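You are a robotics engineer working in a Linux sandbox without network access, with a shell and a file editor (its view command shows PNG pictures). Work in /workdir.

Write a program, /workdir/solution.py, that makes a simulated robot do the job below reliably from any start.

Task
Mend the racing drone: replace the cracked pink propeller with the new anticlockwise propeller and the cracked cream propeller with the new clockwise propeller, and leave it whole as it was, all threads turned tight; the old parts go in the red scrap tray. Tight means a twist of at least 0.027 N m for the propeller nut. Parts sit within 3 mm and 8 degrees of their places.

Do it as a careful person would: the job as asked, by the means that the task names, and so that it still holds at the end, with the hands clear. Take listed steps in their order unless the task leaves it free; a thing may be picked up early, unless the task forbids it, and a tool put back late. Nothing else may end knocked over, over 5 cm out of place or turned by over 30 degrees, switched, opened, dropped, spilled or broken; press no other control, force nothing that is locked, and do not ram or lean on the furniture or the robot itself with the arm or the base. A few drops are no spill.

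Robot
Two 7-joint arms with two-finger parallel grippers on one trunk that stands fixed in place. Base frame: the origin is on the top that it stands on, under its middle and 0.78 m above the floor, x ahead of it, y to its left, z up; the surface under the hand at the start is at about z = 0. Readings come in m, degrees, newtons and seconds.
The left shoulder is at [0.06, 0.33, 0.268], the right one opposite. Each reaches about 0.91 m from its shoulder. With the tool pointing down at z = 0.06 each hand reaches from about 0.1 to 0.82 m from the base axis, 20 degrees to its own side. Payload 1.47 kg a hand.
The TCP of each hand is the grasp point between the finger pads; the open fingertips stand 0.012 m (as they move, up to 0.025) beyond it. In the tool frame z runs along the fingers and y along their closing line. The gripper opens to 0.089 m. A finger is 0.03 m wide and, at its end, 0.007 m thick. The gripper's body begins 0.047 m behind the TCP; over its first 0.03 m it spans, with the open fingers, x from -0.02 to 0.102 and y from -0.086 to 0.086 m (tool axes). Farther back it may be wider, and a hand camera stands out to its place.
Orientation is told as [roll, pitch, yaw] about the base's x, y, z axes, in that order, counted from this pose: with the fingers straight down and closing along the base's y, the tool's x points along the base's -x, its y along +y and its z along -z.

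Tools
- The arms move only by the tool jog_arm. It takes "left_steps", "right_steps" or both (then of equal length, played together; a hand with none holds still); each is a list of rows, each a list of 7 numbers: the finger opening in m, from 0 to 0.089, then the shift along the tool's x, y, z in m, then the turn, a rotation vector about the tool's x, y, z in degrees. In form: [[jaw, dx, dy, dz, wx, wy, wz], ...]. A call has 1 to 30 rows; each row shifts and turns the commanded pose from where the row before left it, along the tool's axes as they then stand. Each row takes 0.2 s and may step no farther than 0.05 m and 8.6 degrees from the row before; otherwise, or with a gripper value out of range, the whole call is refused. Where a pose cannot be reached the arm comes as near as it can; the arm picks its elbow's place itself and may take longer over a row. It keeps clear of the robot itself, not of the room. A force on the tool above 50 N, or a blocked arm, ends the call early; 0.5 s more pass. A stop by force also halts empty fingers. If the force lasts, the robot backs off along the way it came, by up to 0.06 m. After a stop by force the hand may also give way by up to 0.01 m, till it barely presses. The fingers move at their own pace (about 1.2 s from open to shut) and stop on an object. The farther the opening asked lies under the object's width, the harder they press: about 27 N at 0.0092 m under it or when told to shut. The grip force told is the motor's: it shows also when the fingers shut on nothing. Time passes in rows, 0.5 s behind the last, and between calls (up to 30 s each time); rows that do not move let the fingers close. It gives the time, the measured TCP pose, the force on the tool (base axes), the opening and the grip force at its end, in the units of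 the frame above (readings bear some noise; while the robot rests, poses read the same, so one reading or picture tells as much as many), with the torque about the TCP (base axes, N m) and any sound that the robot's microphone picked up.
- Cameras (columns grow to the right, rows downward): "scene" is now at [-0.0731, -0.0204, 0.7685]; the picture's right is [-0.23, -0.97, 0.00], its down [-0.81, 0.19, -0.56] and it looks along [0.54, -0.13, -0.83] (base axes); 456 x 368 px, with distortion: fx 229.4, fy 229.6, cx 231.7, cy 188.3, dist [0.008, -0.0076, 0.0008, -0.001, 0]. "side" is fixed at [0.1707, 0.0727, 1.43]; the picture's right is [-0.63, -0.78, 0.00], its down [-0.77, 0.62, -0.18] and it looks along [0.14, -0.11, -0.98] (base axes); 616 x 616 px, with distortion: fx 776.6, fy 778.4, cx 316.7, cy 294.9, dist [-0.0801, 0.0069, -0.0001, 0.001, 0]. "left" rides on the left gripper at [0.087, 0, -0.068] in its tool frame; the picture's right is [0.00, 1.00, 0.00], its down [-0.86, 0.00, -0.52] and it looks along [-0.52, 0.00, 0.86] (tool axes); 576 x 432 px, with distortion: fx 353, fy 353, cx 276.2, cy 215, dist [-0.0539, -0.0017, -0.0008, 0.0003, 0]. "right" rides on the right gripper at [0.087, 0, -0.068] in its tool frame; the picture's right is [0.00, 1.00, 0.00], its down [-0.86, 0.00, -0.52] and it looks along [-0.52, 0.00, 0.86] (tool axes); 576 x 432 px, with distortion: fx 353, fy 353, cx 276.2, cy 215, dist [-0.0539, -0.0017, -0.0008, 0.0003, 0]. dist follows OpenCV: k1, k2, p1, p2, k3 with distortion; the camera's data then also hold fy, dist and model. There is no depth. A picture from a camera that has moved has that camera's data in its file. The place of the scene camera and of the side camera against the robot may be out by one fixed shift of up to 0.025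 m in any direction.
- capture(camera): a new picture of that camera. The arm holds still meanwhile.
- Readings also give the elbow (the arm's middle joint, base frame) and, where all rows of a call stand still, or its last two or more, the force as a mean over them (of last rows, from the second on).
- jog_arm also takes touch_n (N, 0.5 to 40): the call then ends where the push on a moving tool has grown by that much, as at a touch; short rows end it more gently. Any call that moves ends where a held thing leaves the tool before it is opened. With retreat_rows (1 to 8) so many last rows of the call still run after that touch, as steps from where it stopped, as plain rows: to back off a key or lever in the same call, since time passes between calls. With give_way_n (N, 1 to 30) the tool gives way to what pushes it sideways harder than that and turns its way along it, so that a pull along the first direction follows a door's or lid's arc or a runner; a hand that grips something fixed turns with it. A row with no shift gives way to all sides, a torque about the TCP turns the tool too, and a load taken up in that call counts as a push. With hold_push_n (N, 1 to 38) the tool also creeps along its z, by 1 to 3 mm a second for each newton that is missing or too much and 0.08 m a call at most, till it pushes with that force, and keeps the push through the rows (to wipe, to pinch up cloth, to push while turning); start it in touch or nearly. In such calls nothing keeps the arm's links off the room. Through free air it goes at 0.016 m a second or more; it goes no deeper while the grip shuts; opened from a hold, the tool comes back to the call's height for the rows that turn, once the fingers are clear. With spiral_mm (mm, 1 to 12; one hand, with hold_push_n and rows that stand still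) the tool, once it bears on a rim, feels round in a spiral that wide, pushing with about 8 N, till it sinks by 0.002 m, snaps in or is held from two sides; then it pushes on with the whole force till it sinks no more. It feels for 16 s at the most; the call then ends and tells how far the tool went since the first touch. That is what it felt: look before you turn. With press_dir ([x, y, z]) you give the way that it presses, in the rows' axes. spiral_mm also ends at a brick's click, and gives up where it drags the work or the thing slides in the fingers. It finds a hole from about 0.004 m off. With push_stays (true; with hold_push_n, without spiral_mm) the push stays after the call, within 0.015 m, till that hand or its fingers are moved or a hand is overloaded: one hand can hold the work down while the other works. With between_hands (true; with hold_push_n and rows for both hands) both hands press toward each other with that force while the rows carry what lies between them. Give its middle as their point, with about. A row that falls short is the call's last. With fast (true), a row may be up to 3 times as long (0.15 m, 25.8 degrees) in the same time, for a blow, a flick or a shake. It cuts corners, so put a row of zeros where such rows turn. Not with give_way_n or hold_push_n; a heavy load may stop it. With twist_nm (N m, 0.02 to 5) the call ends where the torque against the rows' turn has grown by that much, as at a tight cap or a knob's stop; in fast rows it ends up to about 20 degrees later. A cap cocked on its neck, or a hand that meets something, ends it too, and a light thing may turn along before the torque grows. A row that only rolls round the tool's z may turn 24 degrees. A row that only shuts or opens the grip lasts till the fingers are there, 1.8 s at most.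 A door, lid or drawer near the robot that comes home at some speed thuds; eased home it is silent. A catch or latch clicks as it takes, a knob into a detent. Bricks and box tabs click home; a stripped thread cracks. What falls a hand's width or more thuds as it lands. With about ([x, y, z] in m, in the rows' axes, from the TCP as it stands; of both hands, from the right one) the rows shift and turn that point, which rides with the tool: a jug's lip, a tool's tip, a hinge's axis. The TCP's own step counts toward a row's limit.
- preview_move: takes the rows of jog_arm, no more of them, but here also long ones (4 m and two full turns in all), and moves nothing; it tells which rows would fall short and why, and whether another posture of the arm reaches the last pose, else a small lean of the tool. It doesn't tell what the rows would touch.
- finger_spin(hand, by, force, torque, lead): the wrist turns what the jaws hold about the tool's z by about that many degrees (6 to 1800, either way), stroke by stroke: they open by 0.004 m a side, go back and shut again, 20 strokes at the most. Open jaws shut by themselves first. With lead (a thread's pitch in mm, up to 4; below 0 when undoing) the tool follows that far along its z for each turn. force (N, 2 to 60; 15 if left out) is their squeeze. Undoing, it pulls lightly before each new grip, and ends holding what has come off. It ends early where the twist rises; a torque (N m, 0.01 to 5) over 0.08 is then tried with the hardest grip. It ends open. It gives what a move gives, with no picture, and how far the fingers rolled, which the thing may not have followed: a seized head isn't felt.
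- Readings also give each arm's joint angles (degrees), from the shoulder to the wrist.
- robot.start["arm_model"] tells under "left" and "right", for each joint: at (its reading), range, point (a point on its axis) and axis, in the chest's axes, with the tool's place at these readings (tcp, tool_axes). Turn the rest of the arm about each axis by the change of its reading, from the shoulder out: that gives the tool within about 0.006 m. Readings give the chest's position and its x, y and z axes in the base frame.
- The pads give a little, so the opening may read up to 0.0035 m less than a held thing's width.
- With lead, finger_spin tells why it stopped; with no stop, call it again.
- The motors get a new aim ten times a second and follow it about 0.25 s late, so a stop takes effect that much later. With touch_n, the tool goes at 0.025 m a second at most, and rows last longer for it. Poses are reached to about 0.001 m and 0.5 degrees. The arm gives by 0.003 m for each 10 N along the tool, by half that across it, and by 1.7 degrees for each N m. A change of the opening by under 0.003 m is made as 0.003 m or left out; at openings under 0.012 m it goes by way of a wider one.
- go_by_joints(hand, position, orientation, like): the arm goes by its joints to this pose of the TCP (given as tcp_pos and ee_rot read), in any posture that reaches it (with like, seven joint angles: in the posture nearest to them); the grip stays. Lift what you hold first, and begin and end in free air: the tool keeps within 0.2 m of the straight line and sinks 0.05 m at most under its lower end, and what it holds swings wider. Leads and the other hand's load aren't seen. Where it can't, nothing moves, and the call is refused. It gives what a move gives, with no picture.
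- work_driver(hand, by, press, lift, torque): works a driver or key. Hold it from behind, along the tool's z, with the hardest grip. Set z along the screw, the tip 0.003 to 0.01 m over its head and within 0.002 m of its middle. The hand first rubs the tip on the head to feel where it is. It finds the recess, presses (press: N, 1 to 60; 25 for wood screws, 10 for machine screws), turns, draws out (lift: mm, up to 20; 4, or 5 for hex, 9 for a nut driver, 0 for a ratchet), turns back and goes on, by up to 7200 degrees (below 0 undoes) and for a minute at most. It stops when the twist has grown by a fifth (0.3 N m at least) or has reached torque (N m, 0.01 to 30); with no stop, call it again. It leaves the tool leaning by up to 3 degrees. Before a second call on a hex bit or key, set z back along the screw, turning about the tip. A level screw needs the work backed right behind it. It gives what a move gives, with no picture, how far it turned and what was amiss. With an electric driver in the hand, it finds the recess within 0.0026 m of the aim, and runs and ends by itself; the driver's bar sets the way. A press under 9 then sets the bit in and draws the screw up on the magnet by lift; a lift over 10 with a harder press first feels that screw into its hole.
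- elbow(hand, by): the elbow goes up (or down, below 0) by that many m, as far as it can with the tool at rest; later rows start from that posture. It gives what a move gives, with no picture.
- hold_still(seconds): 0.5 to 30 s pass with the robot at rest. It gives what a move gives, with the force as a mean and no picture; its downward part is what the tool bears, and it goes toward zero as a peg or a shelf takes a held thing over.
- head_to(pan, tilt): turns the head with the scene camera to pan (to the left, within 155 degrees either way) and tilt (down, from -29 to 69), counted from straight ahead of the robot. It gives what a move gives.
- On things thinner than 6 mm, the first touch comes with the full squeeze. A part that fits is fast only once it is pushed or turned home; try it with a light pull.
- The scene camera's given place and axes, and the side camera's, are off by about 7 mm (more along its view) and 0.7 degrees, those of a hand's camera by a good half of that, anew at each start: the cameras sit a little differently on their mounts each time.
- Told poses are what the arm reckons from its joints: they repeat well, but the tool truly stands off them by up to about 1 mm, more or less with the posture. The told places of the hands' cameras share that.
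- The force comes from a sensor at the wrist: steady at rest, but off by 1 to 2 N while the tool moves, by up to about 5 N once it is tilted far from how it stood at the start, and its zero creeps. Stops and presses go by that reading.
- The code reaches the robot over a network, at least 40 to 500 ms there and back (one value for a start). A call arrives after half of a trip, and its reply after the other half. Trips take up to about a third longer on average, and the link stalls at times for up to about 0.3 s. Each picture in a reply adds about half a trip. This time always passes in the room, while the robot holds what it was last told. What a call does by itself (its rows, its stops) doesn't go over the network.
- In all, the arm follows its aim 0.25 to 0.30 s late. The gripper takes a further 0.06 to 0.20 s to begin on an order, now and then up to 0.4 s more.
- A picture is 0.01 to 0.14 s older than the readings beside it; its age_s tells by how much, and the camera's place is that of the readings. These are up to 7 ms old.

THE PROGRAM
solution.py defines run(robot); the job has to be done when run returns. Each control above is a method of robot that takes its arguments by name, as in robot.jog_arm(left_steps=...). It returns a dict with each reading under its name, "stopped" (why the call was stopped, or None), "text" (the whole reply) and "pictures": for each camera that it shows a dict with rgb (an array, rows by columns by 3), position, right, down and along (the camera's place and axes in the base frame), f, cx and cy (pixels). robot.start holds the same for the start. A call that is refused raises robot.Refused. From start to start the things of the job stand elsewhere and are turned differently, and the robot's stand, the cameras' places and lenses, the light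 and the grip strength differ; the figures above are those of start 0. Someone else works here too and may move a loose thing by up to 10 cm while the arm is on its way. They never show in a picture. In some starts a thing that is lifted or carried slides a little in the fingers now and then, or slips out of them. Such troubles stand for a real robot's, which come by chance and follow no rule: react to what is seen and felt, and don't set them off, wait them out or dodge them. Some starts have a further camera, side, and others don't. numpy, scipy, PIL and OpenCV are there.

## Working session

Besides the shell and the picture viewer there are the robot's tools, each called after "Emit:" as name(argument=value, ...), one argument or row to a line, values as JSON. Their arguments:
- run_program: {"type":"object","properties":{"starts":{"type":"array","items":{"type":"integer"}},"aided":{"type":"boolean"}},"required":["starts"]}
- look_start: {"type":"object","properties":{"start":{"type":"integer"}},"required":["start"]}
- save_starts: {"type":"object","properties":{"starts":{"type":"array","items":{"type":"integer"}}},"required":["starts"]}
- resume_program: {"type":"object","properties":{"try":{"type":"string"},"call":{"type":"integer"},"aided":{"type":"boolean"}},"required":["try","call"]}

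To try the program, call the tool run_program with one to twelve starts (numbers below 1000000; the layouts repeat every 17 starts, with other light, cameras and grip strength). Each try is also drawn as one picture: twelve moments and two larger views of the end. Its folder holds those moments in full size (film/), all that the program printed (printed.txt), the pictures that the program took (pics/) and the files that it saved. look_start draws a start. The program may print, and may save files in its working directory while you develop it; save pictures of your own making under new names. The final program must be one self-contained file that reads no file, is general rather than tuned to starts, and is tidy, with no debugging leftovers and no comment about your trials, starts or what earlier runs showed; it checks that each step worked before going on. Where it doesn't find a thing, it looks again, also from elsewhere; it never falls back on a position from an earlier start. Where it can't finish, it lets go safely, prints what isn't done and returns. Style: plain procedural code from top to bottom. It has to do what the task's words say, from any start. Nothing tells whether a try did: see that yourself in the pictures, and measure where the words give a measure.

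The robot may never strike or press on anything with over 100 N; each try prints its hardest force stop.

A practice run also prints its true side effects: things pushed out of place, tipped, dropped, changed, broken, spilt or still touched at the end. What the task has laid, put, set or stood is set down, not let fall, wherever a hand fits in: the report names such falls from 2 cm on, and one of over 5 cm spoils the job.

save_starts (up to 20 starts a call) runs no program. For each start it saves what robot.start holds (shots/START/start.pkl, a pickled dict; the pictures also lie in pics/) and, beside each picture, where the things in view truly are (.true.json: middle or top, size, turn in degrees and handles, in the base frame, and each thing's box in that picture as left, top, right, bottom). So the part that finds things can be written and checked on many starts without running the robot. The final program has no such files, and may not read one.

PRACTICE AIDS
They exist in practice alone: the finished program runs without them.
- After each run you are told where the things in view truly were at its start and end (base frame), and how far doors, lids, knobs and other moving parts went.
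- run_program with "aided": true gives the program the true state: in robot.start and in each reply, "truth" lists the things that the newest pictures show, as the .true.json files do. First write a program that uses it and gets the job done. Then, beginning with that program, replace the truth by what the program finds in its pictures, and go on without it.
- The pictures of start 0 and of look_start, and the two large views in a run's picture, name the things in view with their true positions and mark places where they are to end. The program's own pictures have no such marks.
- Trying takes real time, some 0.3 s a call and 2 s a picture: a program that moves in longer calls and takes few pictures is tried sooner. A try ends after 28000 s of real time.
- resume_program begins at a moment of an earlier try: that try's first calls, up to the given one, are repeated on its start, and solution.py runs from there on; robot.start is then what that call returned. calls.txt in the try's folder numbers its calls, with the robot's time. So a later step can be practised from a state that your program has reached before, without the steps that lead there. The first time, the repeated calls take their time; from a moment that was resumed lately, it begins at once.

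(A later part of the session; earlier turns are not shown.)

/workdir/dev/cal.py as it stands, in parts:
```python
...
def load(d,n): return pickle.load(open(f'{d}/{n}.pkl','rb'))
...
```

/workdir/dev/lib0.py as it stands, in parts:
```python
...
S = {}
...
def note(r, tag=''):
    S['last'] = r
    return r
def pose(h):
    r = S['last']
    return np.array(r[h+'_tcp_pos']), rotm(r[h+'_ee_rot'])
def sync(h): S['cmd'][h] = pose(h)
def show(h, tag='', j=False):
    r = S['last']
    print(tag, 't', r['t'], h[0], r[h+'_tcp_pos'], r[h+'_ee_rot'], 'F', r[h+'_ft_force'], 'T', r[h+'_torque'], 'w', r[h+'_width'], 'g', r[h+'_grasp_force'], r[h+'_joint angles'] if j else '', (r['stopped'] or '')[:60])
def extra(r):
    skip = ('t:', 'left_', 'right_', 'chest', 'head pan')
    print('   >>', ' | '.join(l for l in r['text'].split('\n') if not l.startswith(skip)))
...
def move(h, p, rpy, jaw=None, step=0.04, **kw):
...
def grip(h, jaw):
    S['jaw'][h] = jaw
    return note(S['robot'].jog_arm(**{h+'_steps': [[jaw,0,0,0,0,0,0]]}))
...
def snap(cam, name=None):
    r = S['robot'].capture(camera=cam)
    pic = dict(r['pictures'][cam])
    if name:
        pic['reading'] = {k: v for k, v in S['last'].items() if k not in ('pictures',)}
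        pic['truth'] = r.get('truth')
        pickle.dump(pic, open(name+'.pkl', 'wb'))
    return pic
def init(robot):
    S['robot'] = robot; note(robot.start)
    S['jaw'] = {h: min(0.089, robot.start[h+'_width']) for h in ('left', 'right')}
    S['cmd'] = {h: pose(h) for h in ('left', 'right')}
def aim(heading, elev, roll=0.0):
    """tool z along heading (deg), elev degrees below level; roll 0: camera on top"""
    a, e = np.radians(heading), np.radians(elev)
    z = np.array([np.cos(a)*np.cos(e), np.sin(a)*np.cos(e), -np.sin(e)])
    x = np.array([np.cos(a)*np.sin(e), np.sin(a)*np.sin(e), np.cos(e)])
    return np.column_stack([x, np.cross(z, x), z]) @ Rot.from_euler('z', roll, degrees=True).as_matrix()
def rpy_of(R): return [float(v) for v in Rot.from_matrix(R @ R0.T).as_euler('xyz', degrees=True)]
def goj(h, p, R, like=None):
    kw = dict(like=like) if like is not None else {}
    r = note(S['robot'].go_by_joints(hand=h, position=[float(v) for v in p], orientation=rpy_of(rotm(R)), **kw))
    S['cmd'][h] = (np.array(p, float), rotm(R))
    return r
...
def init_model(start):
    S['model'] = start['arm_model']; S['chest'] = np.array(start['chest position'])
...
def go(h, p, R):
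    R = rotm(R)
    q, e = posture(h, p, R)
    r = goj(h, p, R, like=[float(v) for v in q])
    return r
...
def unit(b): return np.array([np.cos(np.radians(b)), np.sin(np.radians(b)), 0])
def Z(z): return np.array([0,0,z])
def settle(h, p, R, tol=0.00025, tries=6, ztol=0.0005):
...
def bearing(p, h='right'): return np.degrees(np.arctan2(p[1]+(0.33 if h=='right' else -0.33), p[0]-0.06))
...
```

```bash
cd /workdir; cat dev/e14.py; echo -----; cat dev/e21.py; echo ----; cat dev/e22.py; echo; python3 - <<'E'
import json
t=json.load(open('shots/0/pics/000_scene.true.json')) if __import__('os').path.exists('shots/0/pics/000_scene.true.json') else None
import glob
print(glob.glob('shots/0/*'), glob.glob('shots/0/pics/*'))
if t: print(json.dumps(t)[:5000])
E
```

```text
def run(robot):
    init(robot); init_model(robot.start)
    h='right'; S['jaw'][h]=0.008; S['jaw']['left']=0
    M = np.array([0.3383,-0.2383,0])
    N = np.array([0.41,-0.3352,0])
    grip(h,0.018)
    move(h, N+Z(0.09), [0,0,160]); move(h, N+Z(0.04), [0,0,160]);  move(h, N+Z(0.0305), [0,0,160], step=0.002, touch_n=1.5)
    grip(h,0.004); show(h,'grip'); tr(h,'nut',N)
    move(h, N+Z(0.085), [0,0,160], step=0.01)
    R = aim(-50, 35)
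    tip = M+0.052*unit(180)+Z(0.024)
    p = tip - 0.025*R[:,2]
    r = go('left', p - 0.05*R[:,2] + [0,0,0.12], R)
    move('left', p - 0.05*R[:,2], R); move('left', p, R, step=0.005, touch_n=3); show('left')
    move(h, M+Z(0.085), [0,0,220], step=0.02); still(); show(h); tr(h,'nut',M,'i6')
    move(h, M+Z(0.06), [0,0,220], step=0.001, touch_n=1.5); show(h,'on'); tr(h,'nut',M,'i7')
    z0 = pose(h)[0][2]
    for k in range(24):
        p, R = pose(h)
        want = M+Z(max(0.065, z0-0.0005-k*0.0008/3))
        d = R.T @ (want-p)*0.6
        rows = [[0.004,0,0,0.0008/15,0,0,24]]*5
        if k: rows = [[0.016,0,0,0,0,0,0],[0.016,*d,0,0,0]] + [[0.016,0,0,0,0,0,-24]]*5 + [[0.016,0,0,0,0,0,0]] + [[0.004,0,0,0,0,0,0]] + rows
        r = note(robot.jog_arm(right_steps=rows, twist_nm=0.03)); print(k, r['right_tcp_pos'], r['right_ee_rot'][2], r['right_ft_force'], r['right_torque'][2], r['right_width'], (r['stopped'] or '')[:70], r.get('heard',''), end='')
        tr(h,'nut',M)
        if r['stopped']: break
-----
def run(robot):
    init(robot); init_model(robot.start)
    h='right'; S['jaw'][h]=0.004; S['jaw']['left']=0
    M = np.array([0.3332,-0.2405,0])
    for k in range(3):
        p, R = pose(h)
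        want = M+Z(0.0665)
        d = R.T @ (want-p)*0.9
        rows = [[0.016,0,0,0,0,0,0],[0.016,*d,0,0,0]] + [[0.016,0,0,0,0,0,-24]]*5 + [[0.016,0,0,0,0,0,0]] + [[0.004,0,0,0,0,0,0]]
        r = note(robot.jog_arm(right_steps=rows)); 
        for j in range(24):
            r = note(robot.jog_arm(right_steps=[[0.004,0,0,0,0,0,5]]))
            t = robot.capture(camera=h)['truth']
            nut = [x for x in t if 'nut' in x['name'] and abs(x['centre'][0]-M[0])<0.02 and abs(x['centre'][1]-M[1])<0.02]
            mot = [x for x in t if 'motor' in x['name'] and abs(x['centre'][0]-M[0])<0.02 and abs(x['centre'][1]-M[1])<0.02]
            print(k, j, r['right_tcp_pos'][2], r['right_ee_rot'][2], r['right_ft_force'], r['right_torque'][2], r['right_width'], r['right_grasp_force'], r['left_ft_force'], (r['stopped'] or '')[:70], [l for l in r['text'].split('\n') if 'heard' in l], [x['yaw'] for x in nut], [x.get('now') for x in mot])
            if r['right_width']>0.0088: return
----
def run(robot):
    init(robot); init_model(robot.start)
    h='left'
    P = np.array([0.42,-0.1,0.3])
    grip(h,0.0)
    for i,roll in enumerate((0,-90,-180)):
        R = aim(-60,0,roll)
        try:
            r = goj(h,P,R); show(h,'',True)
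        except Exception as e:
            print(e); continue
        snap('side','s%d'%i); snap('scene','c%d'%i)
        if i==0:
            grip(h,0.016); snap('side','s5'); grip(h,0.089); snap('side','s6'); grip(h,0)

['shots/0/start.pkl', 'shots/0/pics'] ['shots/0/pics/000_scene.png', 'shots/0/pics/000_left.json', 'shots/0/pics/000_left.png', 'shots/0/pics/000_side.true.json', 'shots/0/pics/000_scene.json', 'shots/0/pics/000_scene.true.json', 'shots/0/pics/000_right.true.json', 'shots/0/pics/000_right.png', 'shots/0/pics/000_left.true.json', 'shots/0/pics/000_side.json', 'shots/0/pics/000_right.json', 'shots/0/pics/000_side.png']
{"time_s": 0.0, "things": [{"name": "clockwise propeller", "centre": [0.461, -0.05, 0.035], "size": [0.114, 0.106, 0.008], "yaw": -90.0, "tilt": 0, "foot_top_z": [0.031, 0.039], "box": [191, 167, 218, 189]}, {"name": "anticlockwise propeller", "centre": [0.52, 0.27, 0.024], "size": [0.108, 0.107, 0.008], "yaw": -70.0, "tilt": 0, "foot_top_z": [0.02, 0.028], "box": [115, 178, 141, 201]}, {"name": "anticlockwise propeller", "centre": [0.332, -0.046, 0.035], "size": [0.104, 0.113, 0.008], "yaw": -90.0, "tilt": 0, "foot_top_z": [0.031, 0.039], "box": [198, 192, 225, 219]}, {"name": "clockwise propeller", "centre": [0.561, 0.146, 0.024], "size": [0.108, 0.11, 0.008], "yaw": -70.0, "tilt": 0, "foot_top_z": [0.02, 0.028], "box": [145, 160, 173, 181]}, {"name": "propeller nut", "centre": [0.472, -0.056, 0.041], "size": [0.009, 0.008, 0.007], "yaw": -90.0, "tilt": 0, "foot_top_z": [0.037, 0.045]}, {"name": "propeller nut", "centre": [0.473, -0.234, 0.041], "size": [0.009, 0.008, 0.007], "yaw": -90.0, "tilt": 0, "foot_top_z": [0.037, 0.045]}, {"name": "propeller nut", "centre": [0.336, -0.058, 0.041], "size": [0.009, 0.008, 0.007], "yaw": -90.0, "tilt":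 0, "foot_top_z": [0.037, 0.045]}, {"name": "propeller nut", "centre": [0.339, -0.237, 0.041], "size": [0.009, 0.008, 0.007], "yaw": -90.0, "tilt": 0, "foot_top_z": [0.037, 0.045]}, {"name": "cracked pink propeller", "centre": [0.483, -0.238, 0.035], "size": [0.108, 0.107, 0.008], "yaw": -90.0, "tilt": 0, "foot_top_z": [0.031, 0.039], "box": [242, 158, 266, 178]}, {"name": "cracked cream propeller", "centre": [0.346, -0.228, 0.035], "size": [0.108, 0.11, 0.008], "yaw": -90.0, "tilt": 0, "foot_top_z": [0.031, 0.039], "box": [247, 182, 276, 204]}, {"name": "red scrap tray", "top": [0.295, -0.505, 0.004], "size": [0.15, 0.15], "yaw": -90.0}, {"name": "soldering iron", "centre": [0.663, -0.542, 0.113], "size": [0.017, 0.017, 0.188], "yaw": -91.0, "tilt": 53, "foot_top_z": [0.05, 0.177], "box": [301, 111, 317, 115]}, {"name": "red scrap tray", "centre": [0.295, -0.505, 0.013], "size": [0.16, 0.16, 0.025], "yaw": -90.0, "tilt": 0, "foot_top_z": [0.0, 0.025], "box": [301, 176, 324, 189]}, {"name": "soldering iron cord", "centre": [0.485, -0.627, 0.037], "corners": [[0.586, -0.54, 0.171], [0.519, -0.533, 0.016], [0.385, -0.715, 0.002], [0.448, -0.758, 0.003]], "top_z": 0.185, "box": [307, 113, 333, 163]}, {"name": "coiled cable", "centre": [0.688, -0.394, 0.467], "size": [0.112, 0.069, 0.014], "yaw": -4.0, "tilt": 0, "foot_top_z": [0.46, 0.474], "box": [277, 14, 303, 31]}, {"name": "drinking glass", "centre": [0.605, -0.438, 0.052], "size": [0.078, 0.076, 0.103], "yaw": -90.0, "tilt": 0, "foot_top_z": [0.0, 0.103], "box": [277, 121, 297, 149]}]}
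```

View /workdir/start0/pics/000_side.png

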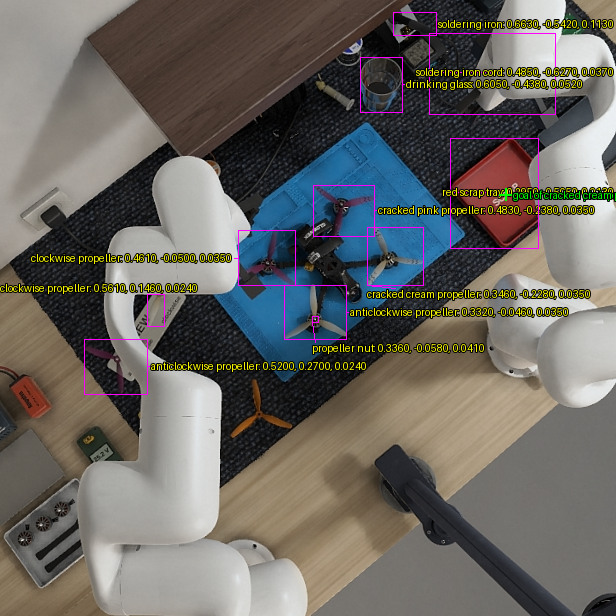

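```bash
cd /workdir; grep -l finger_spin dev/*.py; for f in $(grep -l finger_spin dev/*.py); do echo == $f; cat $f; done; grep -l "rolled\|fingers" runs/*/printed.txt
```

```text
dev/e3.py
== dev/e3.py
def run(robot):
    init(robot)
    h='right'
    move(h, [0.473, -0.234, 0.065], [0,0,0]); show(h)
    grip(h, 0.004); show(h,'grip'); snap(h,'a0')
    for i in range(2):
        r = note(robot.finger_spin(hand=h, by=-360, lead=-0.8)); show(h,'spin',True); extra(r); snap(h,'a%d'%(i+1))
runs/004_start0/printed.txt
```

```bash
cd /workdir; cat runs/004_start0/printed.txt; cat dev/e6.py; cat runs/007_start0/printed.txt | head -40; cat dev/e7.py
```

```text
 t 72.5 r [0.4728, -0.235, 0.0652] [0.1, 0.3, 0.0] F [0.0, -0.1, -0.1] T [0.0, 0.0, 0.0] w 0.0161 g 0.0  
grip t 73.8 r [0.4726, -0.2345, 0.065] [0.1, 0.4, 0.0] F [-0.1, 0.3, -0.3] T [0.0, -0.02, 0.01] w 0.0091 g 19.3  
spin t 84.2 r [0.4732, -0.2338, 0.0692] [0.0, 0.5, -49.9] F [-1.0, 1.4, -2.8] T [0.07, -0.01, 0.0] w 0.0091 g 18.8 [-123.6, -9.9, 137.1, 137.5, 12.2, 36.0, -126.2] it has come off its thread and is still held
   >> fingers rolled: -310.0 | strokes: 2 | stopped: it has come off its thread and is still held
spin t 100.3 r [0.4736, -0.2344, 0.071] [-0.3, -0.3, 160.2] F [-0.3, -0.2, 0.6] T [0.01, -0.02, 0.0] w 0.0 g 22.3 [-91.2, -29.9, 103.8, 135.0, 43.0, 46.1, 1.5] the grip shut on nothing
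   >> fingers rolled: -30.0 | strokes: 1 | stopped: the grip shut on nothing
def tr(r, names=('nut','motor','cracked')):
    for t in r.get('truth') or []:
        if any(n in t['name'] for n in names) and abs(t['centre'][0]-0.339)<0.03 and abs(t['centre'][1]+0.237)<0.03: print('     ', {k:v for k,v in t.items() if k not in ('box','size')})
def run(robot):
    init(robot); init_model(robot.start)
    h='right'; S['jaw'][h]=0.004
    M = np.array([0.339,-0.237,0])
    pl, Rl = pose('left')
    move('left', pl - 0.03*Rl[:,2]+[0,0,0.01], Rl)
    grip(h, 0.016); move(h, M+[0,0,0.065], [0,0,100]); grip(h,0.004); show(h)
    r = robot.capture(camera='right'); print(type(r['truth'])); tr(r)
    move(h, M+[0,0,0.0652], [0,0,160]); show(h)
    r = robot.capture(camera='right'); tr(r)
    move(h, M+[0,0,0.065], [0,0,100]); show(h)
    r = robot.capture(camera='right'); tr(r)
 t 47.9 r [0.339, -0.237, 0.0646] [-0.1, -0.2, 100.3] F [-0.3, -0.2, -0.3] T [0.01, -0.05, 0.0] w 0.0081 g 21.2  
<class 'list'>
      {'name': 'propeller nut', 'centre': [0.339, -0.237, 0.041], 'yaw': 40.0, 'tilt': 0, 'foot_top_z': [0.038, 0.045]}
      {'name': 'cracked cream propeller', 'centre': [0.34, -0.226, 0.035], 'yaw': -54.0, 'tilt': 0, 'foot_top_z': [0.031, 0.039]}
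      {'name': 'front left motor', 'centre': [0.339, -0.237, 0.022], 'moves': 'turns', 'axis': [0.0, 0.0, 1.0], 'pivot': [0.339, -0.237, 0.015], 'now': 36.3, 'shut_open': [0.0, 360.0]}
 t 50.3 r [0.3389, -0.2371, 0.0646] [-0.1, -0.2, 160.0] F [-0.1, -0.6, 0.1] T [0.0, -0.01, 0.0] w 0.0081 g 20.9  
      {'name': 'propeller nut', 'centre': [0.339, -0.237, 0.041], 'yaw': 100.0, 'tilt': 0, 'foot_top_z': [0.038, 0.045]}
      {'name': 'cracked cream propeller', 'centre': [0.329, -0.231, 0.035], 'yaw': 6.0, 'tilt': 0, 'foot_top_z': [0.031, 0.039]}
      {'name': 'front left motor', 'centre': [0.339, -0.237, 0.022], 'moves': 'turns', 'axis': [0.0, 0.0, 1.0], 'pivot': [0.339, -0.237, 0.015], 'now': 96.1, 'shut_open': [0.0, 360.0]}
 t 52.8 r [0.339, -0.237, 0.0646] [-0.1, -0.3, 100.1] F [0.2, 0.3, -0.1] T [-0.04, 0.01, 0.0] w 0.0081 g 21.1  
      {'name': 'propeller nut', 'centre': [0.339, -0.237, 0.041], 'yaw': 40.0, 'tilt': 0, 'foot_top_z': [0.038, 0.045]}
      {'name': 'cracked cream propeller', 'centre': [0.34, -0.226, 0.035], 'yaw': -54.0, 'tilt': 0, 'foot_top_z': [0.031, 0.039]}
      {'name': 'front left motor', 'centre': [0.339, -0.237, 0.022], 'moves': 'turns', 'axis': [0.0, 0.0, 1.0], 'pivot': [0.339, -0.237, 0.015], 'now': 36.3, 'shut_open': [0.0, 360.0]}
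def tr(r, names=('nut','motor')):
    print('     ', [(t['centre'], t.get('yaw', t.get('now')), t.get('foot_top_z'), t.get('tilt')) for t in r.get('truth') or []
        if any(n in t['name'] for n in names) and abs(t['centre'][0]-0.339)<0.03 and abs(t['centre'][1]+0.237)<0.03])
def run(robot):
    init(robot); init_model(robot.start)
    h='right'; S['jaw'][h]=0.004
    for k in range(16):
        rows = [[0.016,0,0,0,0,0,0]] + [[0.016,0,0,0,0,0,24]]*5 + [[0.016,0,0,0,0,0,0]] + [[0.004,0,0,0,0,0,0]] + [[0.004,0,0,-0.0008/15,0,0,-24]]*5
        r = note(robot.jog_arm(right_steps=rows)); show(h, k)
        if k%2==1 or r['stopped']:
            r = robot.capture(camera='right'); tr(r)
```

```bash
cd /workdir; cat > dev/m1.py <<'E'
def heard(r): return ' '.join(l for l in r['text'].split('\n') if 'heard' in l)
def truth(cam='right'): return S['robot'].capture(camera=cam)['truth']
def near(T, word, M, rad=0.03):
    return [t for t in T if word in t['name'] and 'centre' in t and np.hypot(t['centre'][0]-M[0], t['centre'][1]-M[1])<rad]
def prop_of(t):
    pink = t['name'].startswith(('cracked pink','anticlockwise'))
    off = np.array([0.010,-0.004]) if pink else np.array([0.007,0.009])
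    a = np.radians(t['yaw']+90); c,s = np.cos(a),np.sin(a)
    hub = np.array(t['centre'][:2]) - np.array([[c,-s],[s,c]])@off
    return np.r_[hub,0], (t['yaw']+(98 if pink else 70))%120
def state(M, cam='right'):
    T = truth(cam)
    return ([(x['centre'],x['yaw'],x['foot_top_z']) for x in near(T,'nut',M)], [(x['centre'],x.get('now')) for x in near(T,'motor',M)], [(x['name'][:9],x['yaw'],x['foot_top_z'],x['tilt']) for x in near(T,'propeller',M) if 'nut' not in x['name']])
def jog(h, rows, **kw):
    r = note(S['robot'].jog_arm(**{h+'_steps': [[float(v) for v in row] for row in rows]}, **kw)); S['jaw'][h]=float(rows[-1][0]); sync(h); return r
def line(r, tag=''):
    print(tag, r['t'], r['right_tcp_pos'], r['right_ee_rot'][2], 'F', r['right_ft_force'], 'T', r['right_torque'][2], 'w', r['right_width'], 'L', r['left_ft_force'], (r['stopped'] or '')[:50], heard(r), end=' ')
BLOCK = {'pink': (31, aim(-115,46,174), [35,62,11,62,43,54,83]), 'cream': (147, aim(-55,35,-73), [78,45,2,125,30,-45,65])}
def block_pose(M, kind):
    th, R, like = BLOCK[kind]
    return M+0.056*unit(th)+Z(0.029)-0.025*R[:,2], R, like
def block_in(M, kind):
    p, R, like = block_pose(M, kind)
    S['jaw']['left']=0
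    pre = p-0.04*R[:,2]+Z(0.02)
    goj('left', pre+Z(0.08), R, like); grip('left',0)
    move('left', pre, R); move('left', p, R, step=0.005, touch_n=4); show('left','block',True)
def block_out():
    p,R = pose('left'); sync('left')
    move('left', p-0.04*R[:,2]+Z(0.02), R, step=0.02); move('left', p-0.06*R[:,2]+Z(0.10), R)
def regrip(M, z, back):
    p,R = pose('right'); d = R.T@(M+Z(z)-p)*0.8
    n = int(np.ceil(abs(back)/24))
    return [[0.016,0,0,0,0,0,0],[0.016,*d,0,0,0]]+[[0.016,0,0,0,0,0,back/n]]*n+[[0.016,0,0,0,0,0,0],[0.004,0,0,0,0,0,0]]
E
cat > dev/e26.py <<'E'
def run(robot):
    init(robot); init_model(robot.start)
    h='right'
    M = np.array([0.473,-0.234,0]); b = bearing(M)
    go('left', [0.25,0.3,0.25], [0,0,150])
    S['jaw'][h]=0.016
    go(h, M+Z(0.17), [0,0,b+85]); grip(h,0.016)
    move(h, M+Z(0.085), [0,0,b+85]); move(h, M+Z(0.0665), [0,0,b+85], step=0.005); settle(h, M+Z(0.0665), [0,0,b+85])
    line(grip(h,0.004),'grip'); print(state(M))
    r = jog(h, [[0.004,0,0,0,0,0,37/3]]*3); line(r); print(state(M))
    block_in(M,'pink'); snap('side','s0'); snap('left','l0'); snap('right','r0')
    for k in range(2):
        yaw = S['last']['right_ee_rot'][2]
        r = jog(h, regrip(M,0.0665, yaw-(b+25))); line(r,'regrip'); print()
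        for j in range(12):
            r = jog(h, [[0.004,0,0,0,0,0,-10]]+[[0.004,0,0,0,0,0,0]]*3); line(r,j); print(state(M))
    snap('side','s1')
E
cat dev/lib0.py dev/m1.py dev/e26.py > solution.py
```

```text
(no output)
```

Emit:
run_program(
  starts=[0],
  aided=true,
)

```text
start 0: the program ran to its end; ended at 69 s after 67 calls; force stops 0; side effects: nut rr is still touched; picture: runs/026_start0/film.png
truly, at the start (base frame, m): clockwise propeller middle [0.461, -0.05, 0.035], turned -90.0 degrees; anticlockwise propeller middle [0.52, 0.27, 0.024], turned -70.0 degrees; anticlockwise propeller middle [0.332, -0.046, 0.035], turned -90.0 degrees; clockwise propeller middle [0.561, 0.146, 0.024], turned -70.0 degrees; propeller nut middle [0.472, -0.056, 0.041], turned -90.0 degrees; propeller nut middle [0.473, -0.234, 0.041], turned -90.0 degrees; propeller nut middle [0.336, -0.058, 0.041], turned -90.0 degrees; propeller nut middle [0.339, -0.237, 0.041], turned -90.0 degrees; cracked pink propeller middle [0.483, -0.238, 0.035], turned -90.0 degrees; cracked cream propeller middle [0.346, -0.228, 0.035], turned -90.0 degrees; red scrap tray top [0.295, -0.505, 0.004], turned -90.0 degrees; soldering iron middle [0.663, -0.542, 0.113], turned -91.0 degrees; red scrap tray middle [0.295, -0.505, 0.013], turned -90.0 degrees; soldering iron cord middle [0.485, -0.627, 0.037]; coiled cable middle [0.688, -0.394, 0.467], turned -4.0 degrees; drinking glass middle [0.605, -0.438, 0.052], turned -90.0 degrees
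truly, at the end (base frame, m): clockwise propeller middle [0.461, -0.05, 0.035], turned -90.0 degrees; anticlockwise propeller middle [0.52, 0.27, 0.024], turned -70.0 degrees; anticlockwise propeller middle [0.332, -0.046, 0.035], turned -90.0 degrees; clockwise propeller middle [0.561, 0.146, 0.024], turned -70.0 degrees; propeller nut middle [0.472, -0.056, 0.041], turned -90.0 degrees; propeller nut middle [0.474, -0.234, 0.041], turned 99.0 degrees; propeller nut middle [0.336, -0.059, 0.041], turned -90.0 degrees; cracked pink propeller middle [0.463, -0.231, 0.035], turned 97.0 degrees; cracked cream propeller middle [0.347, -0.229, 0.035], turned -90.0 degrees; rear left motor middle [0.474, -0.234, 0.022], turned to 186.3 degrees (shut 0.0, open 360.0); third screw box lid middle [0.555, -0.069, 0.01], turned to -0.0 degrees (shut 0.0, open 150.0); silicone repair mat middle [0.433, -0.166, 0.004], turned -90.0 degrees; rear right motor middle [0.472, -0.056, 0.022], turned to -0.0 degrees (shut 0.0, open 360.0); racing drone middle [0.403, -0.147, 0.047], turned -90.0 degrees; second screw box lid middle [0.555, -0.028, 0.01], turned to -0.0 degrees (shut 0.0, open 150.0); battery connector middle [0.415, -0.11, 0.055], turned to 67.1 degrees (shut 0.0, open 82.0)
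truly, parts that move: rear left motor turns from 0 (shut) to 360 (open) degrees: -0 at the start, -28.8 to 186.3 on the way, 186.3 at the end; battery connector turns from 0 (shut) to 82 (open) degrees: 67.1 at the start, 67.1 to 67.1 on the way, 67.1 at the end; front left motor turns from 0 (shut) to 360 (open) degrees: -0 at the start, -0 to -0 on the way, 0 at the end; rear right motor turns from 0 (shut) to 360 (open) degrees: 0 at the start, 0 to 0 on the way, -0 at the end; third screw box lid turns from 0 (shut) to 150 (open) degrees: -0 at the start, -0 to -0 on the way, -0 at the end; second screw box lid turns from 0 (shut) to 150 (open) degrees: -0 at the start, -0 to -0 on the way, -0 at the end
73, -0.234, 0.022], 101.0)], [('cracked p', 11.0, [0.031, 0.039], 0)])
1 52.1 [0.473, -0.2338, 0.067] 58.0 F [-0.2, 0.0, -0.2] T 0.0 w 0.0091 L [0.3, 0.3, 0.9]   ([([0.473, -0.234, 0.041], 21.0, [0.037, 0.045])], [([0.473, -0.234, 0.022], 111.1)], [('cracked p', 21.0, [0.031, 0.039], 0)])
2 53.7 [0.4729, -0.2337, 0.067] 67.9 F [-0.6, 0.4, -0.1] T 0.0 w 0.0091 L [0.1, 0.2, 0.8]   ([([0.473, -0.234, 0.041], 31.0, [0.037, 0.045])], [([0.473, -0.234, 0.022], 121.0)], [('cracked p', 31.0, [0.031, 0.039], 0)])
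3 55.4 [0.473, -0.2337, 0.067] 78.1 F [-2.6, 0.4, 0.7] T 0.0 w 0.0091 L [0.2, 0.3, 1.1]   ([([0.473, -0.234, 0.041], 41.0, [0.037, 0.045])], [([0.473, -0.234, 0.022], 130.6)], [('cracked p', 41.0, [0.031, 0.039], 0)])
4 57.0 [0.4729, -0.2336, 0.067] 88.1 F [-0.5, 0.0, -0.3] T 0.0 w 0.0091 L [0.1, 0.3, 0.9]   ([([0.473, -0.234, 0.041], 50.0, [0.037, 0.045])], [([0.473, -0.234, 0.022], 140.1)], [('cracked p', 50.0, [0.031, 0.039], 0)])
5 58.6 [0.4729, -0.2336, 0.0669] 98.1 F [-2.7, 0.6, 0.5] T 0.0 w 0.0091 L [0.1, 0.3, 1.0]   ([([0.473, -0.234, 0.041], 59.0, [0.037, 0.045])], [([0.473, -0.234, 0.022], 149.3)], [('cracked p', 59.0, [0.031, 0.039], 0)])
6 60.3 [0.4728, -0.2336, 0.0669] 108.2 F [-0.3, 0.0, -0.3] T 0.0 w 0.0091 L [0.1, 0.1, 0.9]   ([([0.473, -0.234, 0.041], 69.0, [0.037, 0.045])], [([0.473, -0.234, 0.022], 158.8)], [('cracked p', 69.0, [0.031, 0.039], 0)])
7 62.0 [0.473, -0.2337, 0.0669] 118.3 F [-2.5, 0.6, 0.5] T 0.0 w 0.0088 L [0.2, 0.2, 1.0]   ([([0.473, -0.234, 0.041], 76.0, [0.037, 0.045])], [([0.473, -0.234, 0.022], 166.1)], [('cracked p', 76.0, [0.031, 0.039], 0)])
8 63.6 [0.4732, -0.234, 0.0669] 128.1 F [-0.4, -0.3, -0.1] T 0.0 w 0.0081 L [0.1, 0.3, 0.8]   ([([0.474, -0.234, 0.041], 69.0, [0.037, 0.045])], [([0.474, -0.234, 0.022], 156.4)], [('cracked p', 67.0, [0.031, 0.039], 0)])
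9 65.3 [0.4732, -0.2341, 0.0669] 138.1 F [-0.1, -0.1, -0.1] T 0.0 w 0.0081 L [0.3, 0.2, 0.6]   ([([0.474, -0.234, 0.041], 79.0, [0.037, 0.045])], [([0.474, -0.234, 0.022], 166.4)], [('cracked p', 77.0, [0.031, 0.039], 0)])
10 66.9 [0.4732, -0.2341, 0.0669] 148.1 F [-0.3, -0.5, 0.1] T 0.0 w 0.0081 L [0.4, 0.3, 1.0]   ([([0.474, -0.234, 0.041], 89.0, [0.037, 0.045])], [([0.474, -0.234, 0.022], 176.4)], [('cracked p', 87.0, [0.031, 0.039], 0)])
11 68.6 [0.4731, -0.2341, 0.0669] 158.0 F [-0.2, 0.0, 0.1] T 0.0 w 0.0081 L [0.2, 0.5, 0.9]   ([([0.474, -0.234, 0.041], 99.0, [0.037, 0.045])], [([0.474, -0.234, 0.022], 186.3)], [('cracked p', 97.0, [0.031, 0.039], 0)])
```

```bash
cd /workdir; cut -c1-260 runs/026_start0/printed.txt | head -22; cat runs/026_start0/calls.txt | head -24 | cut -c1-150; ls runs/026_start0/pics | head -30
```

```text
grip 11.5 [0.4728, -0.234, 0.0664] 98.3 F [-0.1, -0.2, 0.3] T 0.0 w 0.0081 L [0.2, 0.1, 0.2]   ([([0.473, -0.234, 0.041], -81.0, [0.037, 0.045])], [([0.473, -0.234, 0.022], 8.5)], [('cracked p', -81.0, [0.031, 0.039], 0)])
 12.9 [0.4729, -0.2341, 0.0664] 61.0 F [0.0, 0.2, 0.2] T 0.0 w 0.0081 L [0.5, 0.0, 0.4]   ([([0.473, -0.234, 0.041], -119.0, [0.037, 0.045])], [([0.473, -0.234, 0.022], -28.8)], [('cracked p', -119.0, [0.031, 0.039], 0)])
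block t 22.1 l [0.5338, -0.1224, 0.0827] [6.5, -34.7, -127.8] F [0.3, 0.3, 0.9] T [0.03, 0.01, -0.02] w 0.0 g 21.2 [19.6, 44.8, 19.4, 85.3, 28.2, 50.7, 69.5] 
regrip 25.2 [0.4729, -0.2341, 0.0662] 37.8 F [-0.3, 0.3, 0.0] T -0.01 w 0.0091 L [0.1, 0.4, 0.9]   
0 26.7 [0.4728, -0.234, 0.0662] 48.1 F [0.1, 0.1, 0.1] T 0.0 w 0.0091 L [0.2, 0.3, 0.9]   ([([0.473, -0.234, 0.041], -108.0, [0.037, 0.045])], [([0.473, -0.234, 0.022], -18.4)], [('cracked p', -108.0, [0.031, 0.039], 0)])
1 28.3 [0.4728, -0.234, 0.0662] 57.9 F [0.0, -0.1, 0.2] T -0.01 w 0.0091 L [0.1, 0.3, 1.1]   ([([0.473, -0.234, 0.041], -99.0, [0.037, 0.045])], [([0.473, -0.234, 0.022], -8.6)], [('cracked p', -99.0, [0.031, 0.039], 0)])
2 30.0 [0.4728, -0.234, 0.0662] 68.1 F [0.0, 0.2, 0.1] T -0.01 w 0.0091 L [0.2, 0.4, 0.9]   ([([0.473, -0.234, 0.041], -88.0, [0.037, 0.045])], [([0.473, -0.234, 0.022], 1.6)], [('cracked p', -88.0, [0.031, 0.039], 0)])
3 31.6 [0.4727, -0.2339, 0.0662] 77.9 F [-0.3, 0.0, -0.1] T 0.0 w 0.0091 L [0.2, 0.3, 1.0]   ([([0.473, -0.234, 0.041], -79.0, [0.037, 0.045])], [([0.473, -0.234, 0.022], 11.3)], [('cracked p', -79.0, [0.031, 0.039], 0)])
4 33.5 [0.4727, -0.2339, 0.0662] 88.0 F [-0.5, 0.0, 0.2] T 0.0 w 0.0091 L [0.2, 0.2, 0.9]   ([([0.473, -0.234, 0.041], -68.0, [0.037, 0.045])], [([0.473, -0.234, 0.022], 21.5)], [('cracked p', -68.0, [0.031, 0.039], 0)])
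5 35.1 [0.4727, -0.2339, 0.0662] 98.0 F [-0.1, -0.4, -0.1] T 0.0 w 0.0091 L [0.2, 0.3, 0.9]   ([([0.473, -0.234, 0.041], -59.0, [0.037, 0.045])], [([0.473, -0.234, 0.022], 31.4)], [('cracked p', -59.0, [0.031, 0.039], 0)])
6 36.8 [0.4726, -0.2339, 0.0662] 107.8 F [-0.2, 0.3, 0.2] T 0.0 w 0.0091 L [0.2, 0.4, 0.9]   ([([0.473, -0.234, 0.041], -49.0, [0.037, 0.045])], [([0.473, -0.234, 0.022], 41.2)], [('cracked p', -49.0, [0.031, 0.039], 0)])
7 38.4 [0.4726, -0.2339, 0.0662] 118.2 F [-0.4, -0.3, 0.1] T 0.0 w 0.0091 L [0.4, 0.4, 1.0]   ([([0.473, -0.234, 0.041], -38.0, [0.037, 0.045])], [([0.473, -0.234, 0.022], 51.5)], [('cracked p', -38.0, [0.031, 0.039], 0)])
8 40.0 [0.4725, -0.234, 0.0662] 128.1 F [-0.5, -0.1, 0.3] T 0.0 w 0.0091 L [0.2, 0.4, 0.9]   ([([0.473, -0.234, 0.041], -28.0, [0.037, 0.045])], [([0.473, -0.234, 0.022], 61.5)], [('cracked p', -28.0, [0.031, 0.039], 0)])
9 41.7 [0.4725, -0.234, 0.0662] 137.9 F [-0.6, -0.2, 0.1] T 0.0 w 0.0091 L [0.3, 0.3, 0.8]   ([([0.473, -0.234, 0.041], -19.0, [0.037, 0.045])], [([0.473, -0.234, 0.022], 71.3)], [('cracked p', -19.0, [0.031, 0.039], 0)])
10 43.3 [0.4725, -0.234, 0.0662] 148.0 F [0.2, -0.3, -0.3] T 0.0 w 0.0091 L [0.3, 0.4, 0.9]   ([([0.473, -0.234, 0.041], -9.0, [0.037, 0.045])], [([0.473, -0.234, 0.022], 81.3)], [('cracked p', -9.0, [0.031, 0.039], 0)])
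11 45.0 [0.4724, -0.234, 0.0662] 158.0 F [-0.2, -0.1, -0.2] T 0.0 w 0.0091 L [0.3, 0.3, 0.8]   ([([0.473, -0.234, 0.041], 1.0, [0.037, 0.045])], [([0.473, -0.234, 0.022], 91.3)], [('cracked p', 1.0, [0.031, 0.039], 0)])
regrip 48.9 [0.4731, -0.2339, 0.067] 38.1 F [-0.1, 0.0, 0.0] T -0.01 w 0.0091 L [0.1, 0.3, 1.0]   
0 50.4 [0.4731, -0.2338, 0.067] 47.9 F [-0.2, 0.4, -0.2] T 0.0 w 0.0091 L [0.3, 0.4, 0.9]   ([([0.473, -0.234, 0.041], 11.0, [0.037, 0.045])], [([0.473, -0.234, 0.022], 101.0)], [('cracked p', 11.0, [0.031, 0.039], 0)])
1 52.1 [0.473, -0.2338, 0.067] 58.0 F [-0.2, 0.0, -0.2] T 0.0 w 0.0091 L [0.3, 0.3, 0.9]   ([([0.473, -0.234, 0.041], 21.0, [0.037, 0.045])], [([0.473, -0.234, 0.022], 111.1)], [('cracked p', 21.0, [0.031, 0.039], 0)])
2 53.7 [0.4729, -0.2337, 0.067] 67.9 F [-0.6, 0.4, -0.1] T 0.0 w 0.0091 L [0.1, 0.2, 0.8]   ([([0.473, -0.234, 0.041], 31.0, [0.037, 0.045])], [([0.473, -0.234, 0.022], 121.0)], [('cracked p', 31.0, [0.031, 0.039], 0)])
3 55.4 [0.473, -0.2337, 0.067] 78.1 F [-2.6, 0.4, 0.7] T 0.0 w 0.0091 L [0.2, 0.3, 1.1]   ([([0.473, -0.234, 0.041], 41.0, [0.037, 0.045])], [([0.473, -0.234, 0.022], 130.6)], [('cracked p', 41.0, [0.031, 0.039], 0)])
4 57.0 [0.4729, -0.2336, 0.067] 88.1 F [-0.5, 0.0, -0.3] T 0.0 w 0.0091 L [0.1, 0.3, 0.9]   ([([0.473, -0.234, 0.041], 50.0, [0.037, 0.045])], [([0.473, -0.234, 0.022], 140.1)], [('cracked p', 50.0, [0.031, 0.039], 0)])
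1 3.3 s go_by_joints
2 5.6 s go_by_joints
3 7.4 s jog_arm
4 8.7 s jog_arm
5 10.2 s jog_arm
6 11.5 s jog_arm
7 11.6 s capture
8 12.9 s jog_arm
9 13.0 s capture
10 15.8 s go_by_joints
11 17.9 s jog_arm
12 19.0 s jog_arm
13 22.1 s jog_arm
14 22.2 s capture
15 22.3 s capture
16 22.5 s capture
17 25.2 s jog_arm
18 26.7 s jog_arm
19 26.8 s capture
20 28.3 s jog_arm
21 28.4 s capture
22 30.0 s jog_arm
23 30.1 s capture
24 31.6 s jog_arm
000_left.json
000_left.png
000_right.json
000_right.png
000_scene.json
000_scene.png
000_side.json
000_side.png
009_right.json
009_right.png
011_right.json
011_right.png
017_side.json
017_side.png
018_left.json
018_left.png
019_right.json
019_right.png
023_right.json
023_right.png
025_right.json
025_right.png
027_right.json
027_right.png
030_right.json
030_right.png
032_right.json
032_right.png
034_right.json
034_right.png
```

```bash
cd /workdir; cat dev/mont.py | head -40; python3 dev/mont.py runs/026_start0/pics/018_left.png runs/026_start0/pics/019_right.png runs/026_start0/pics/030_right.png runs/026_start0/pics/032_right.png -c 2
```

```text
import sys, cv2, numpy as np, pickle
def load(f):
    if f.endswith('.pkl'): return pickle.load(open(f,'rb'))['rgb'][:,:,::-1].copy()
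    return cv2.imread(f)
def mont(files, out, cols=2, crop=None, scale=1.0, gamma=1.0):
    ims=[]
    for f in files:
        im=load(f) if isinstance(f,str) else f
        if crop: im=im[crop[1]:crop[3],crop[0]:crop[2]]
        im=cv2.resize(im,None,fx=scale,fy=scale,interpolation=cv2.INTER_CUBIC)
        if gamma!=1: im=(255*(im/255.)**gamma).astype(np.uint8)
        if isinstance(f,str): cv2.putText(im,f.split('/')[-1][:-4],(4,16),0,0.5,(0,255,255),1)
        ims.append(im)
    H=max(i.shape[0] for i in ims); W=max(i.shape[1] for i in ims)
    ims=[cv2.copyMakeBorder(i,0,H-i.shape[0],0,W-i.shape[1],0) for i in ims]
    while len(ims)%cols: ims.append(ims[0]*0)
    cv2.imwrite(out,np.vstack([np.hstack(ims[i:i+cols]) for i in range(0,len(ims),cols)]))
if __name__=='__main__':
    import argparse
    a=argparse.ArgumentParser(); a.add_argument('files',nargs='+'); a.add_argument('-o',default='/workdir/view/m.png'); a.add_argument('-c',type=int,default=2); a.add_argument('--crop',type=int,nargs=4); a.add_argument('-s',type=float,default=1); a.add_argument('-g',type=float,default=1)
    a=a.parse_args(); mont(a.files,a.o,a.c,a.crop,a.s,a.g)
```

View /workdir/view/m.png

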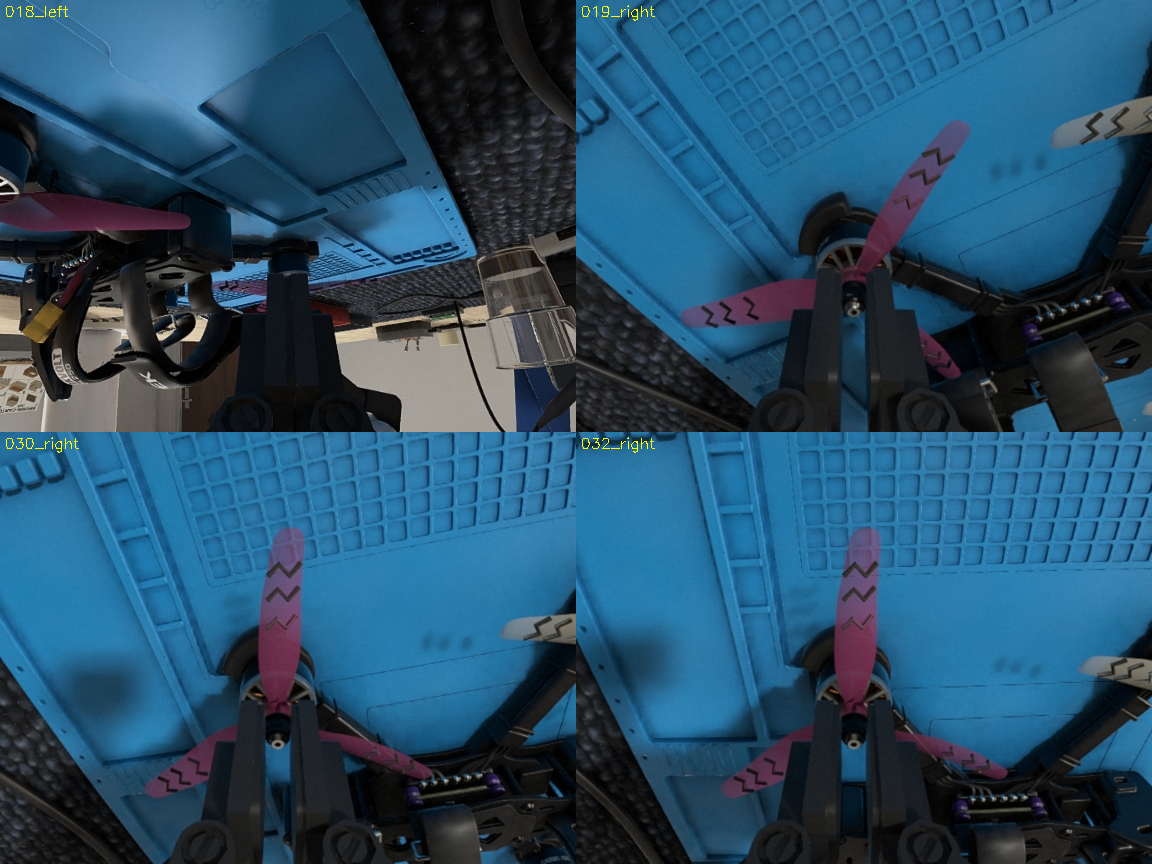

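```bash
cd /workdir; cat > dev/e27.py <<'E'
def run(robot):
    init(robot); init_model(robot.start)
    h='right'; S['jaw'][h]=0.004
    M = np.array([0.473,-0.234,0]); b = bearing(M)
    p, R, like = block_pose(M, 'pink'); print(p, rpy_of(R))
    S['jaw']['left']=0
    pre = p-0.04*R[:,2]+Z(0.02)
    r=goj('left', pre+Z(0.08), R, like); show('left','goj',True); extra(r); grip('left',0)
    r=move('left', pre, R); show('left','pre',True); extra(r)
    r=move('left', p, R, step=0.005, touch_n=4); show('left','block',True); extra(r)
    snap('scene','s0'); snap('side','s1')
E
cat dev/lib0.py dev/m1.py dev/e27.py > solution.py
```

```text
(no output)
```

Emit:
resume_program(
  try="026_start0",
  call=9,
  aided=true,
)

```text
start 0: the program ran to its end; ended at 22 s after 6 calls; force stops 0; side effects: nut rr is still touched; picture: runs/027_start0/film.png
truly, at the start (base frame, m): clockwise propeller middle [0.461, -0.05, 0.035], turned -90.0 degrees; anticlockwise propeller middle [0.52, 0.27, 0.024], turned -70.0 degrees; anticlockwise propeller middle [0.332, -0.046, 0.035], turned -90.0 degrees; clockwise propeller middle [0.561, 0.146, 0.024], turned -70.0 degrees; propeller nut middle [0.472, -0.056, 0.041], turned -90.0 degrees; propeller nut middle [0.473, -0.234, 0.041], turned -90.0 degrees; propeller nut middle [0.336, -0.058, 0.041], turned -90.0 degrees; propeller nut middle [0.339, -0.237, 0.041], turned -90.0 degrees; cracked pink propeller middle [0.483, -0.238, 0.035], turned -90.0 degrees; cracked cream propeller middle [0.346, -0.228, 0.035], turned -90.0 degrees; red scrap tray top [0.295, -0.505, 0.004], turned -90.0 degrees; soldering iron middle [0.663, -0.542, 0.113], turned -91.0 degrees; red scrap tray middle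 [0.295, -0.505, 0.013], turned -90.0 degrees; soldering iron cord middle [0.485, -0.627, 0.037]; coiled cable middle [0.688, -0.394, 0.467], turned -4.0 degrees; drinking glass middle [0.605, -0.438, 0.052], turned -90.0 degrees
truly, at the end (base frame, m): clockwise propeller middle [0.461, -0.05, 0.035], turned -90.0 degrees; anticlockwise propeller middle [0.52, 0.27, 0.024], turned -70.0 degrees; anticlockwise propeller middle [0.332, -0.046, 0.035], turned -90.0 degrees; clockwise propeller middle [0.561, 0.146, 0.024], turned -70.0 degrees; propeller nut middle [0.472, -0.056, 0.041], turned -90.0 degrees; propeller nut middle [0.473, -0.234, 0.041], turned -118.0 degrees; propeller nut middle [0.336, -0.058, 0.041], turned -90.0 degrees; cracked pink propeller middle [0.48, -0.243, 0.035], turned -119.0 degrees; cracked cream propeller middle [0.346, -0.228, 0.035], turned -90.0 degrees; red scrap tray top [0.295, -0.505, 0.004], turned -90.0 degrees; rear left motor middle [0.473, -0.234, 0.022], turned to -28.6 degrees (shut 0.0, open 360.0); third screw box lid middle [0.555, -0.069, 0.01], turned to -0.0 degrees (shut 0.0, open 150.0); silicone repair mat middle [0.433, -0.166, 0.004], turned -90.0 degrees; rear right motor middle [0.472, -0.056, 0.022], turned to 0.0 degrees (shut 0.0, open 360.0); racing drone middle [0.403, -0.147, 0.047], turned -90.0 degrees; second screw box lid middle [0.555, -0.028, 0.01], turned to -0.0 degrees (shut 0.0, open 150.0)
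truly, parts that move: rear left motor turns from 0 (shut) to 360 (open) degrees: -0 at the start, -28.8 to 8.5 on the way, -28.6 at the end; battery connector turns from 0 (shut) to 82 (open) degrees: 67.1 at the start, 67.1 to 67.1 on the way, 67.1 at the end; front left motor turns from 0 (shut) to 360 (open) degrees: -0 at the start, -0 to -0 on the way, 0 at the end; rear right motor turns from 0 (shut) to 360 (open) degrees: 0 at the start, 0 to 0 on the way, 0 at the end; third screw box lid turns from 0 (shut) to 150 (open) degrees: -0 at the start, -0 to -0 on the way, -0 at the end; second screw box lid turns from 0 (shut) to 150 (open) degrees: -0 at the start, -0 to -0 on the way, -0 at the end
[ 0.52834075 -0.18941851  0.0469835 ] [-5.764024317225095, -43.697665960162794, -106.68721717008455]
goj t 15.8 l [0.5228, -0.1066, 0.2136] [6.2, -34.6, -127.5] F [-0.5, -0.2, 1.0] T [0.07, -0.08, 0.02] w 0.0889 g 0.1 [17.2, 31.5, 20.1, 84.9, 27.6, 63.0, 76.3] stopped (left hand): the arm was blocked; the commanded pose
   >> the left wrist leant on something, up to 53 N | stops so far: 1 | stopped (left hand): the arm was blocked; the commanded pose is now the measured one
pre t 19.0 l [0.5397, -0.1032, 0.1351] [6.5, -34.8, -127.8] F [0.6, 0.4, 0.9] T [0.0, 0.03, -0.02] w 0.0 g 21.5 [17.2, 39.2, 19.4, 85.6, 28.0, 56.5, 70.8] 
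   >> left joints allow a turn about the tool's z of: [290.0, -110.0] | stops so far: 1
block t 22.1 l [0.5339, -0.1222, 0.0828] [6.5, -34.7, -127.8] F [0.3, 0.3, 0.9] T [0.03, 0.01, -0.02] w 0.0 g 21.2 [19.6, 44.8, 19.4, 85.3, 28.2, 50.7, 69.5] 
   >> left joints allow a turn about the tool's z of: [290.0, -110.0] | stops so far: 1
```

```bash
cd /workdir; python3 dev/mont.py runs/027_start0/s0.pkl runs/027_start0/s1.pkl -c 2; ls runs/027_start0/film; cat dev/k6.py | head -70
```

```text
00_0s.png
01_0s.png
02_6s.png
03_6s.png
04_11s.png
05_11s.png
06_18s.png
07_18s.png
08_22s.png
09_22s.png
10_22s.png
11_22s.png
import sys; sys.path.insert(0,'dev')
from k3 import *
np.set_printoptions(suppress=True,linewidth=200)
LAY=[(0,0),(0,-.1),(-.05,.05),(-.05,-.15)]
for name,th,hd,e,roll in (('cream',146,-55,50,180),('cream',147,-55,35,-73),('cream',145,-55,34,100),('pink',31,-115,46,174),('pink',31,-115,41,52),('pink',42,-115,33,-72)):
    print(name,th,hd,e,roll)
    for d in LAY:
        M=MOT[name]+[d[0],d[1],0]; R=aim(hd,e,roll); p=M+0.056*unit(th)+Z(0.029)-0.025*R[:,2]
        q,err=posture('left',p,R)
        tp,tR,pts,ax=chain('left',q)
        print('   ',d,q.round(0),round(err,4),'elbow',pts[3].round(2),'j6',pts[5].round(2),'j7',pts[6].round(2))
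```

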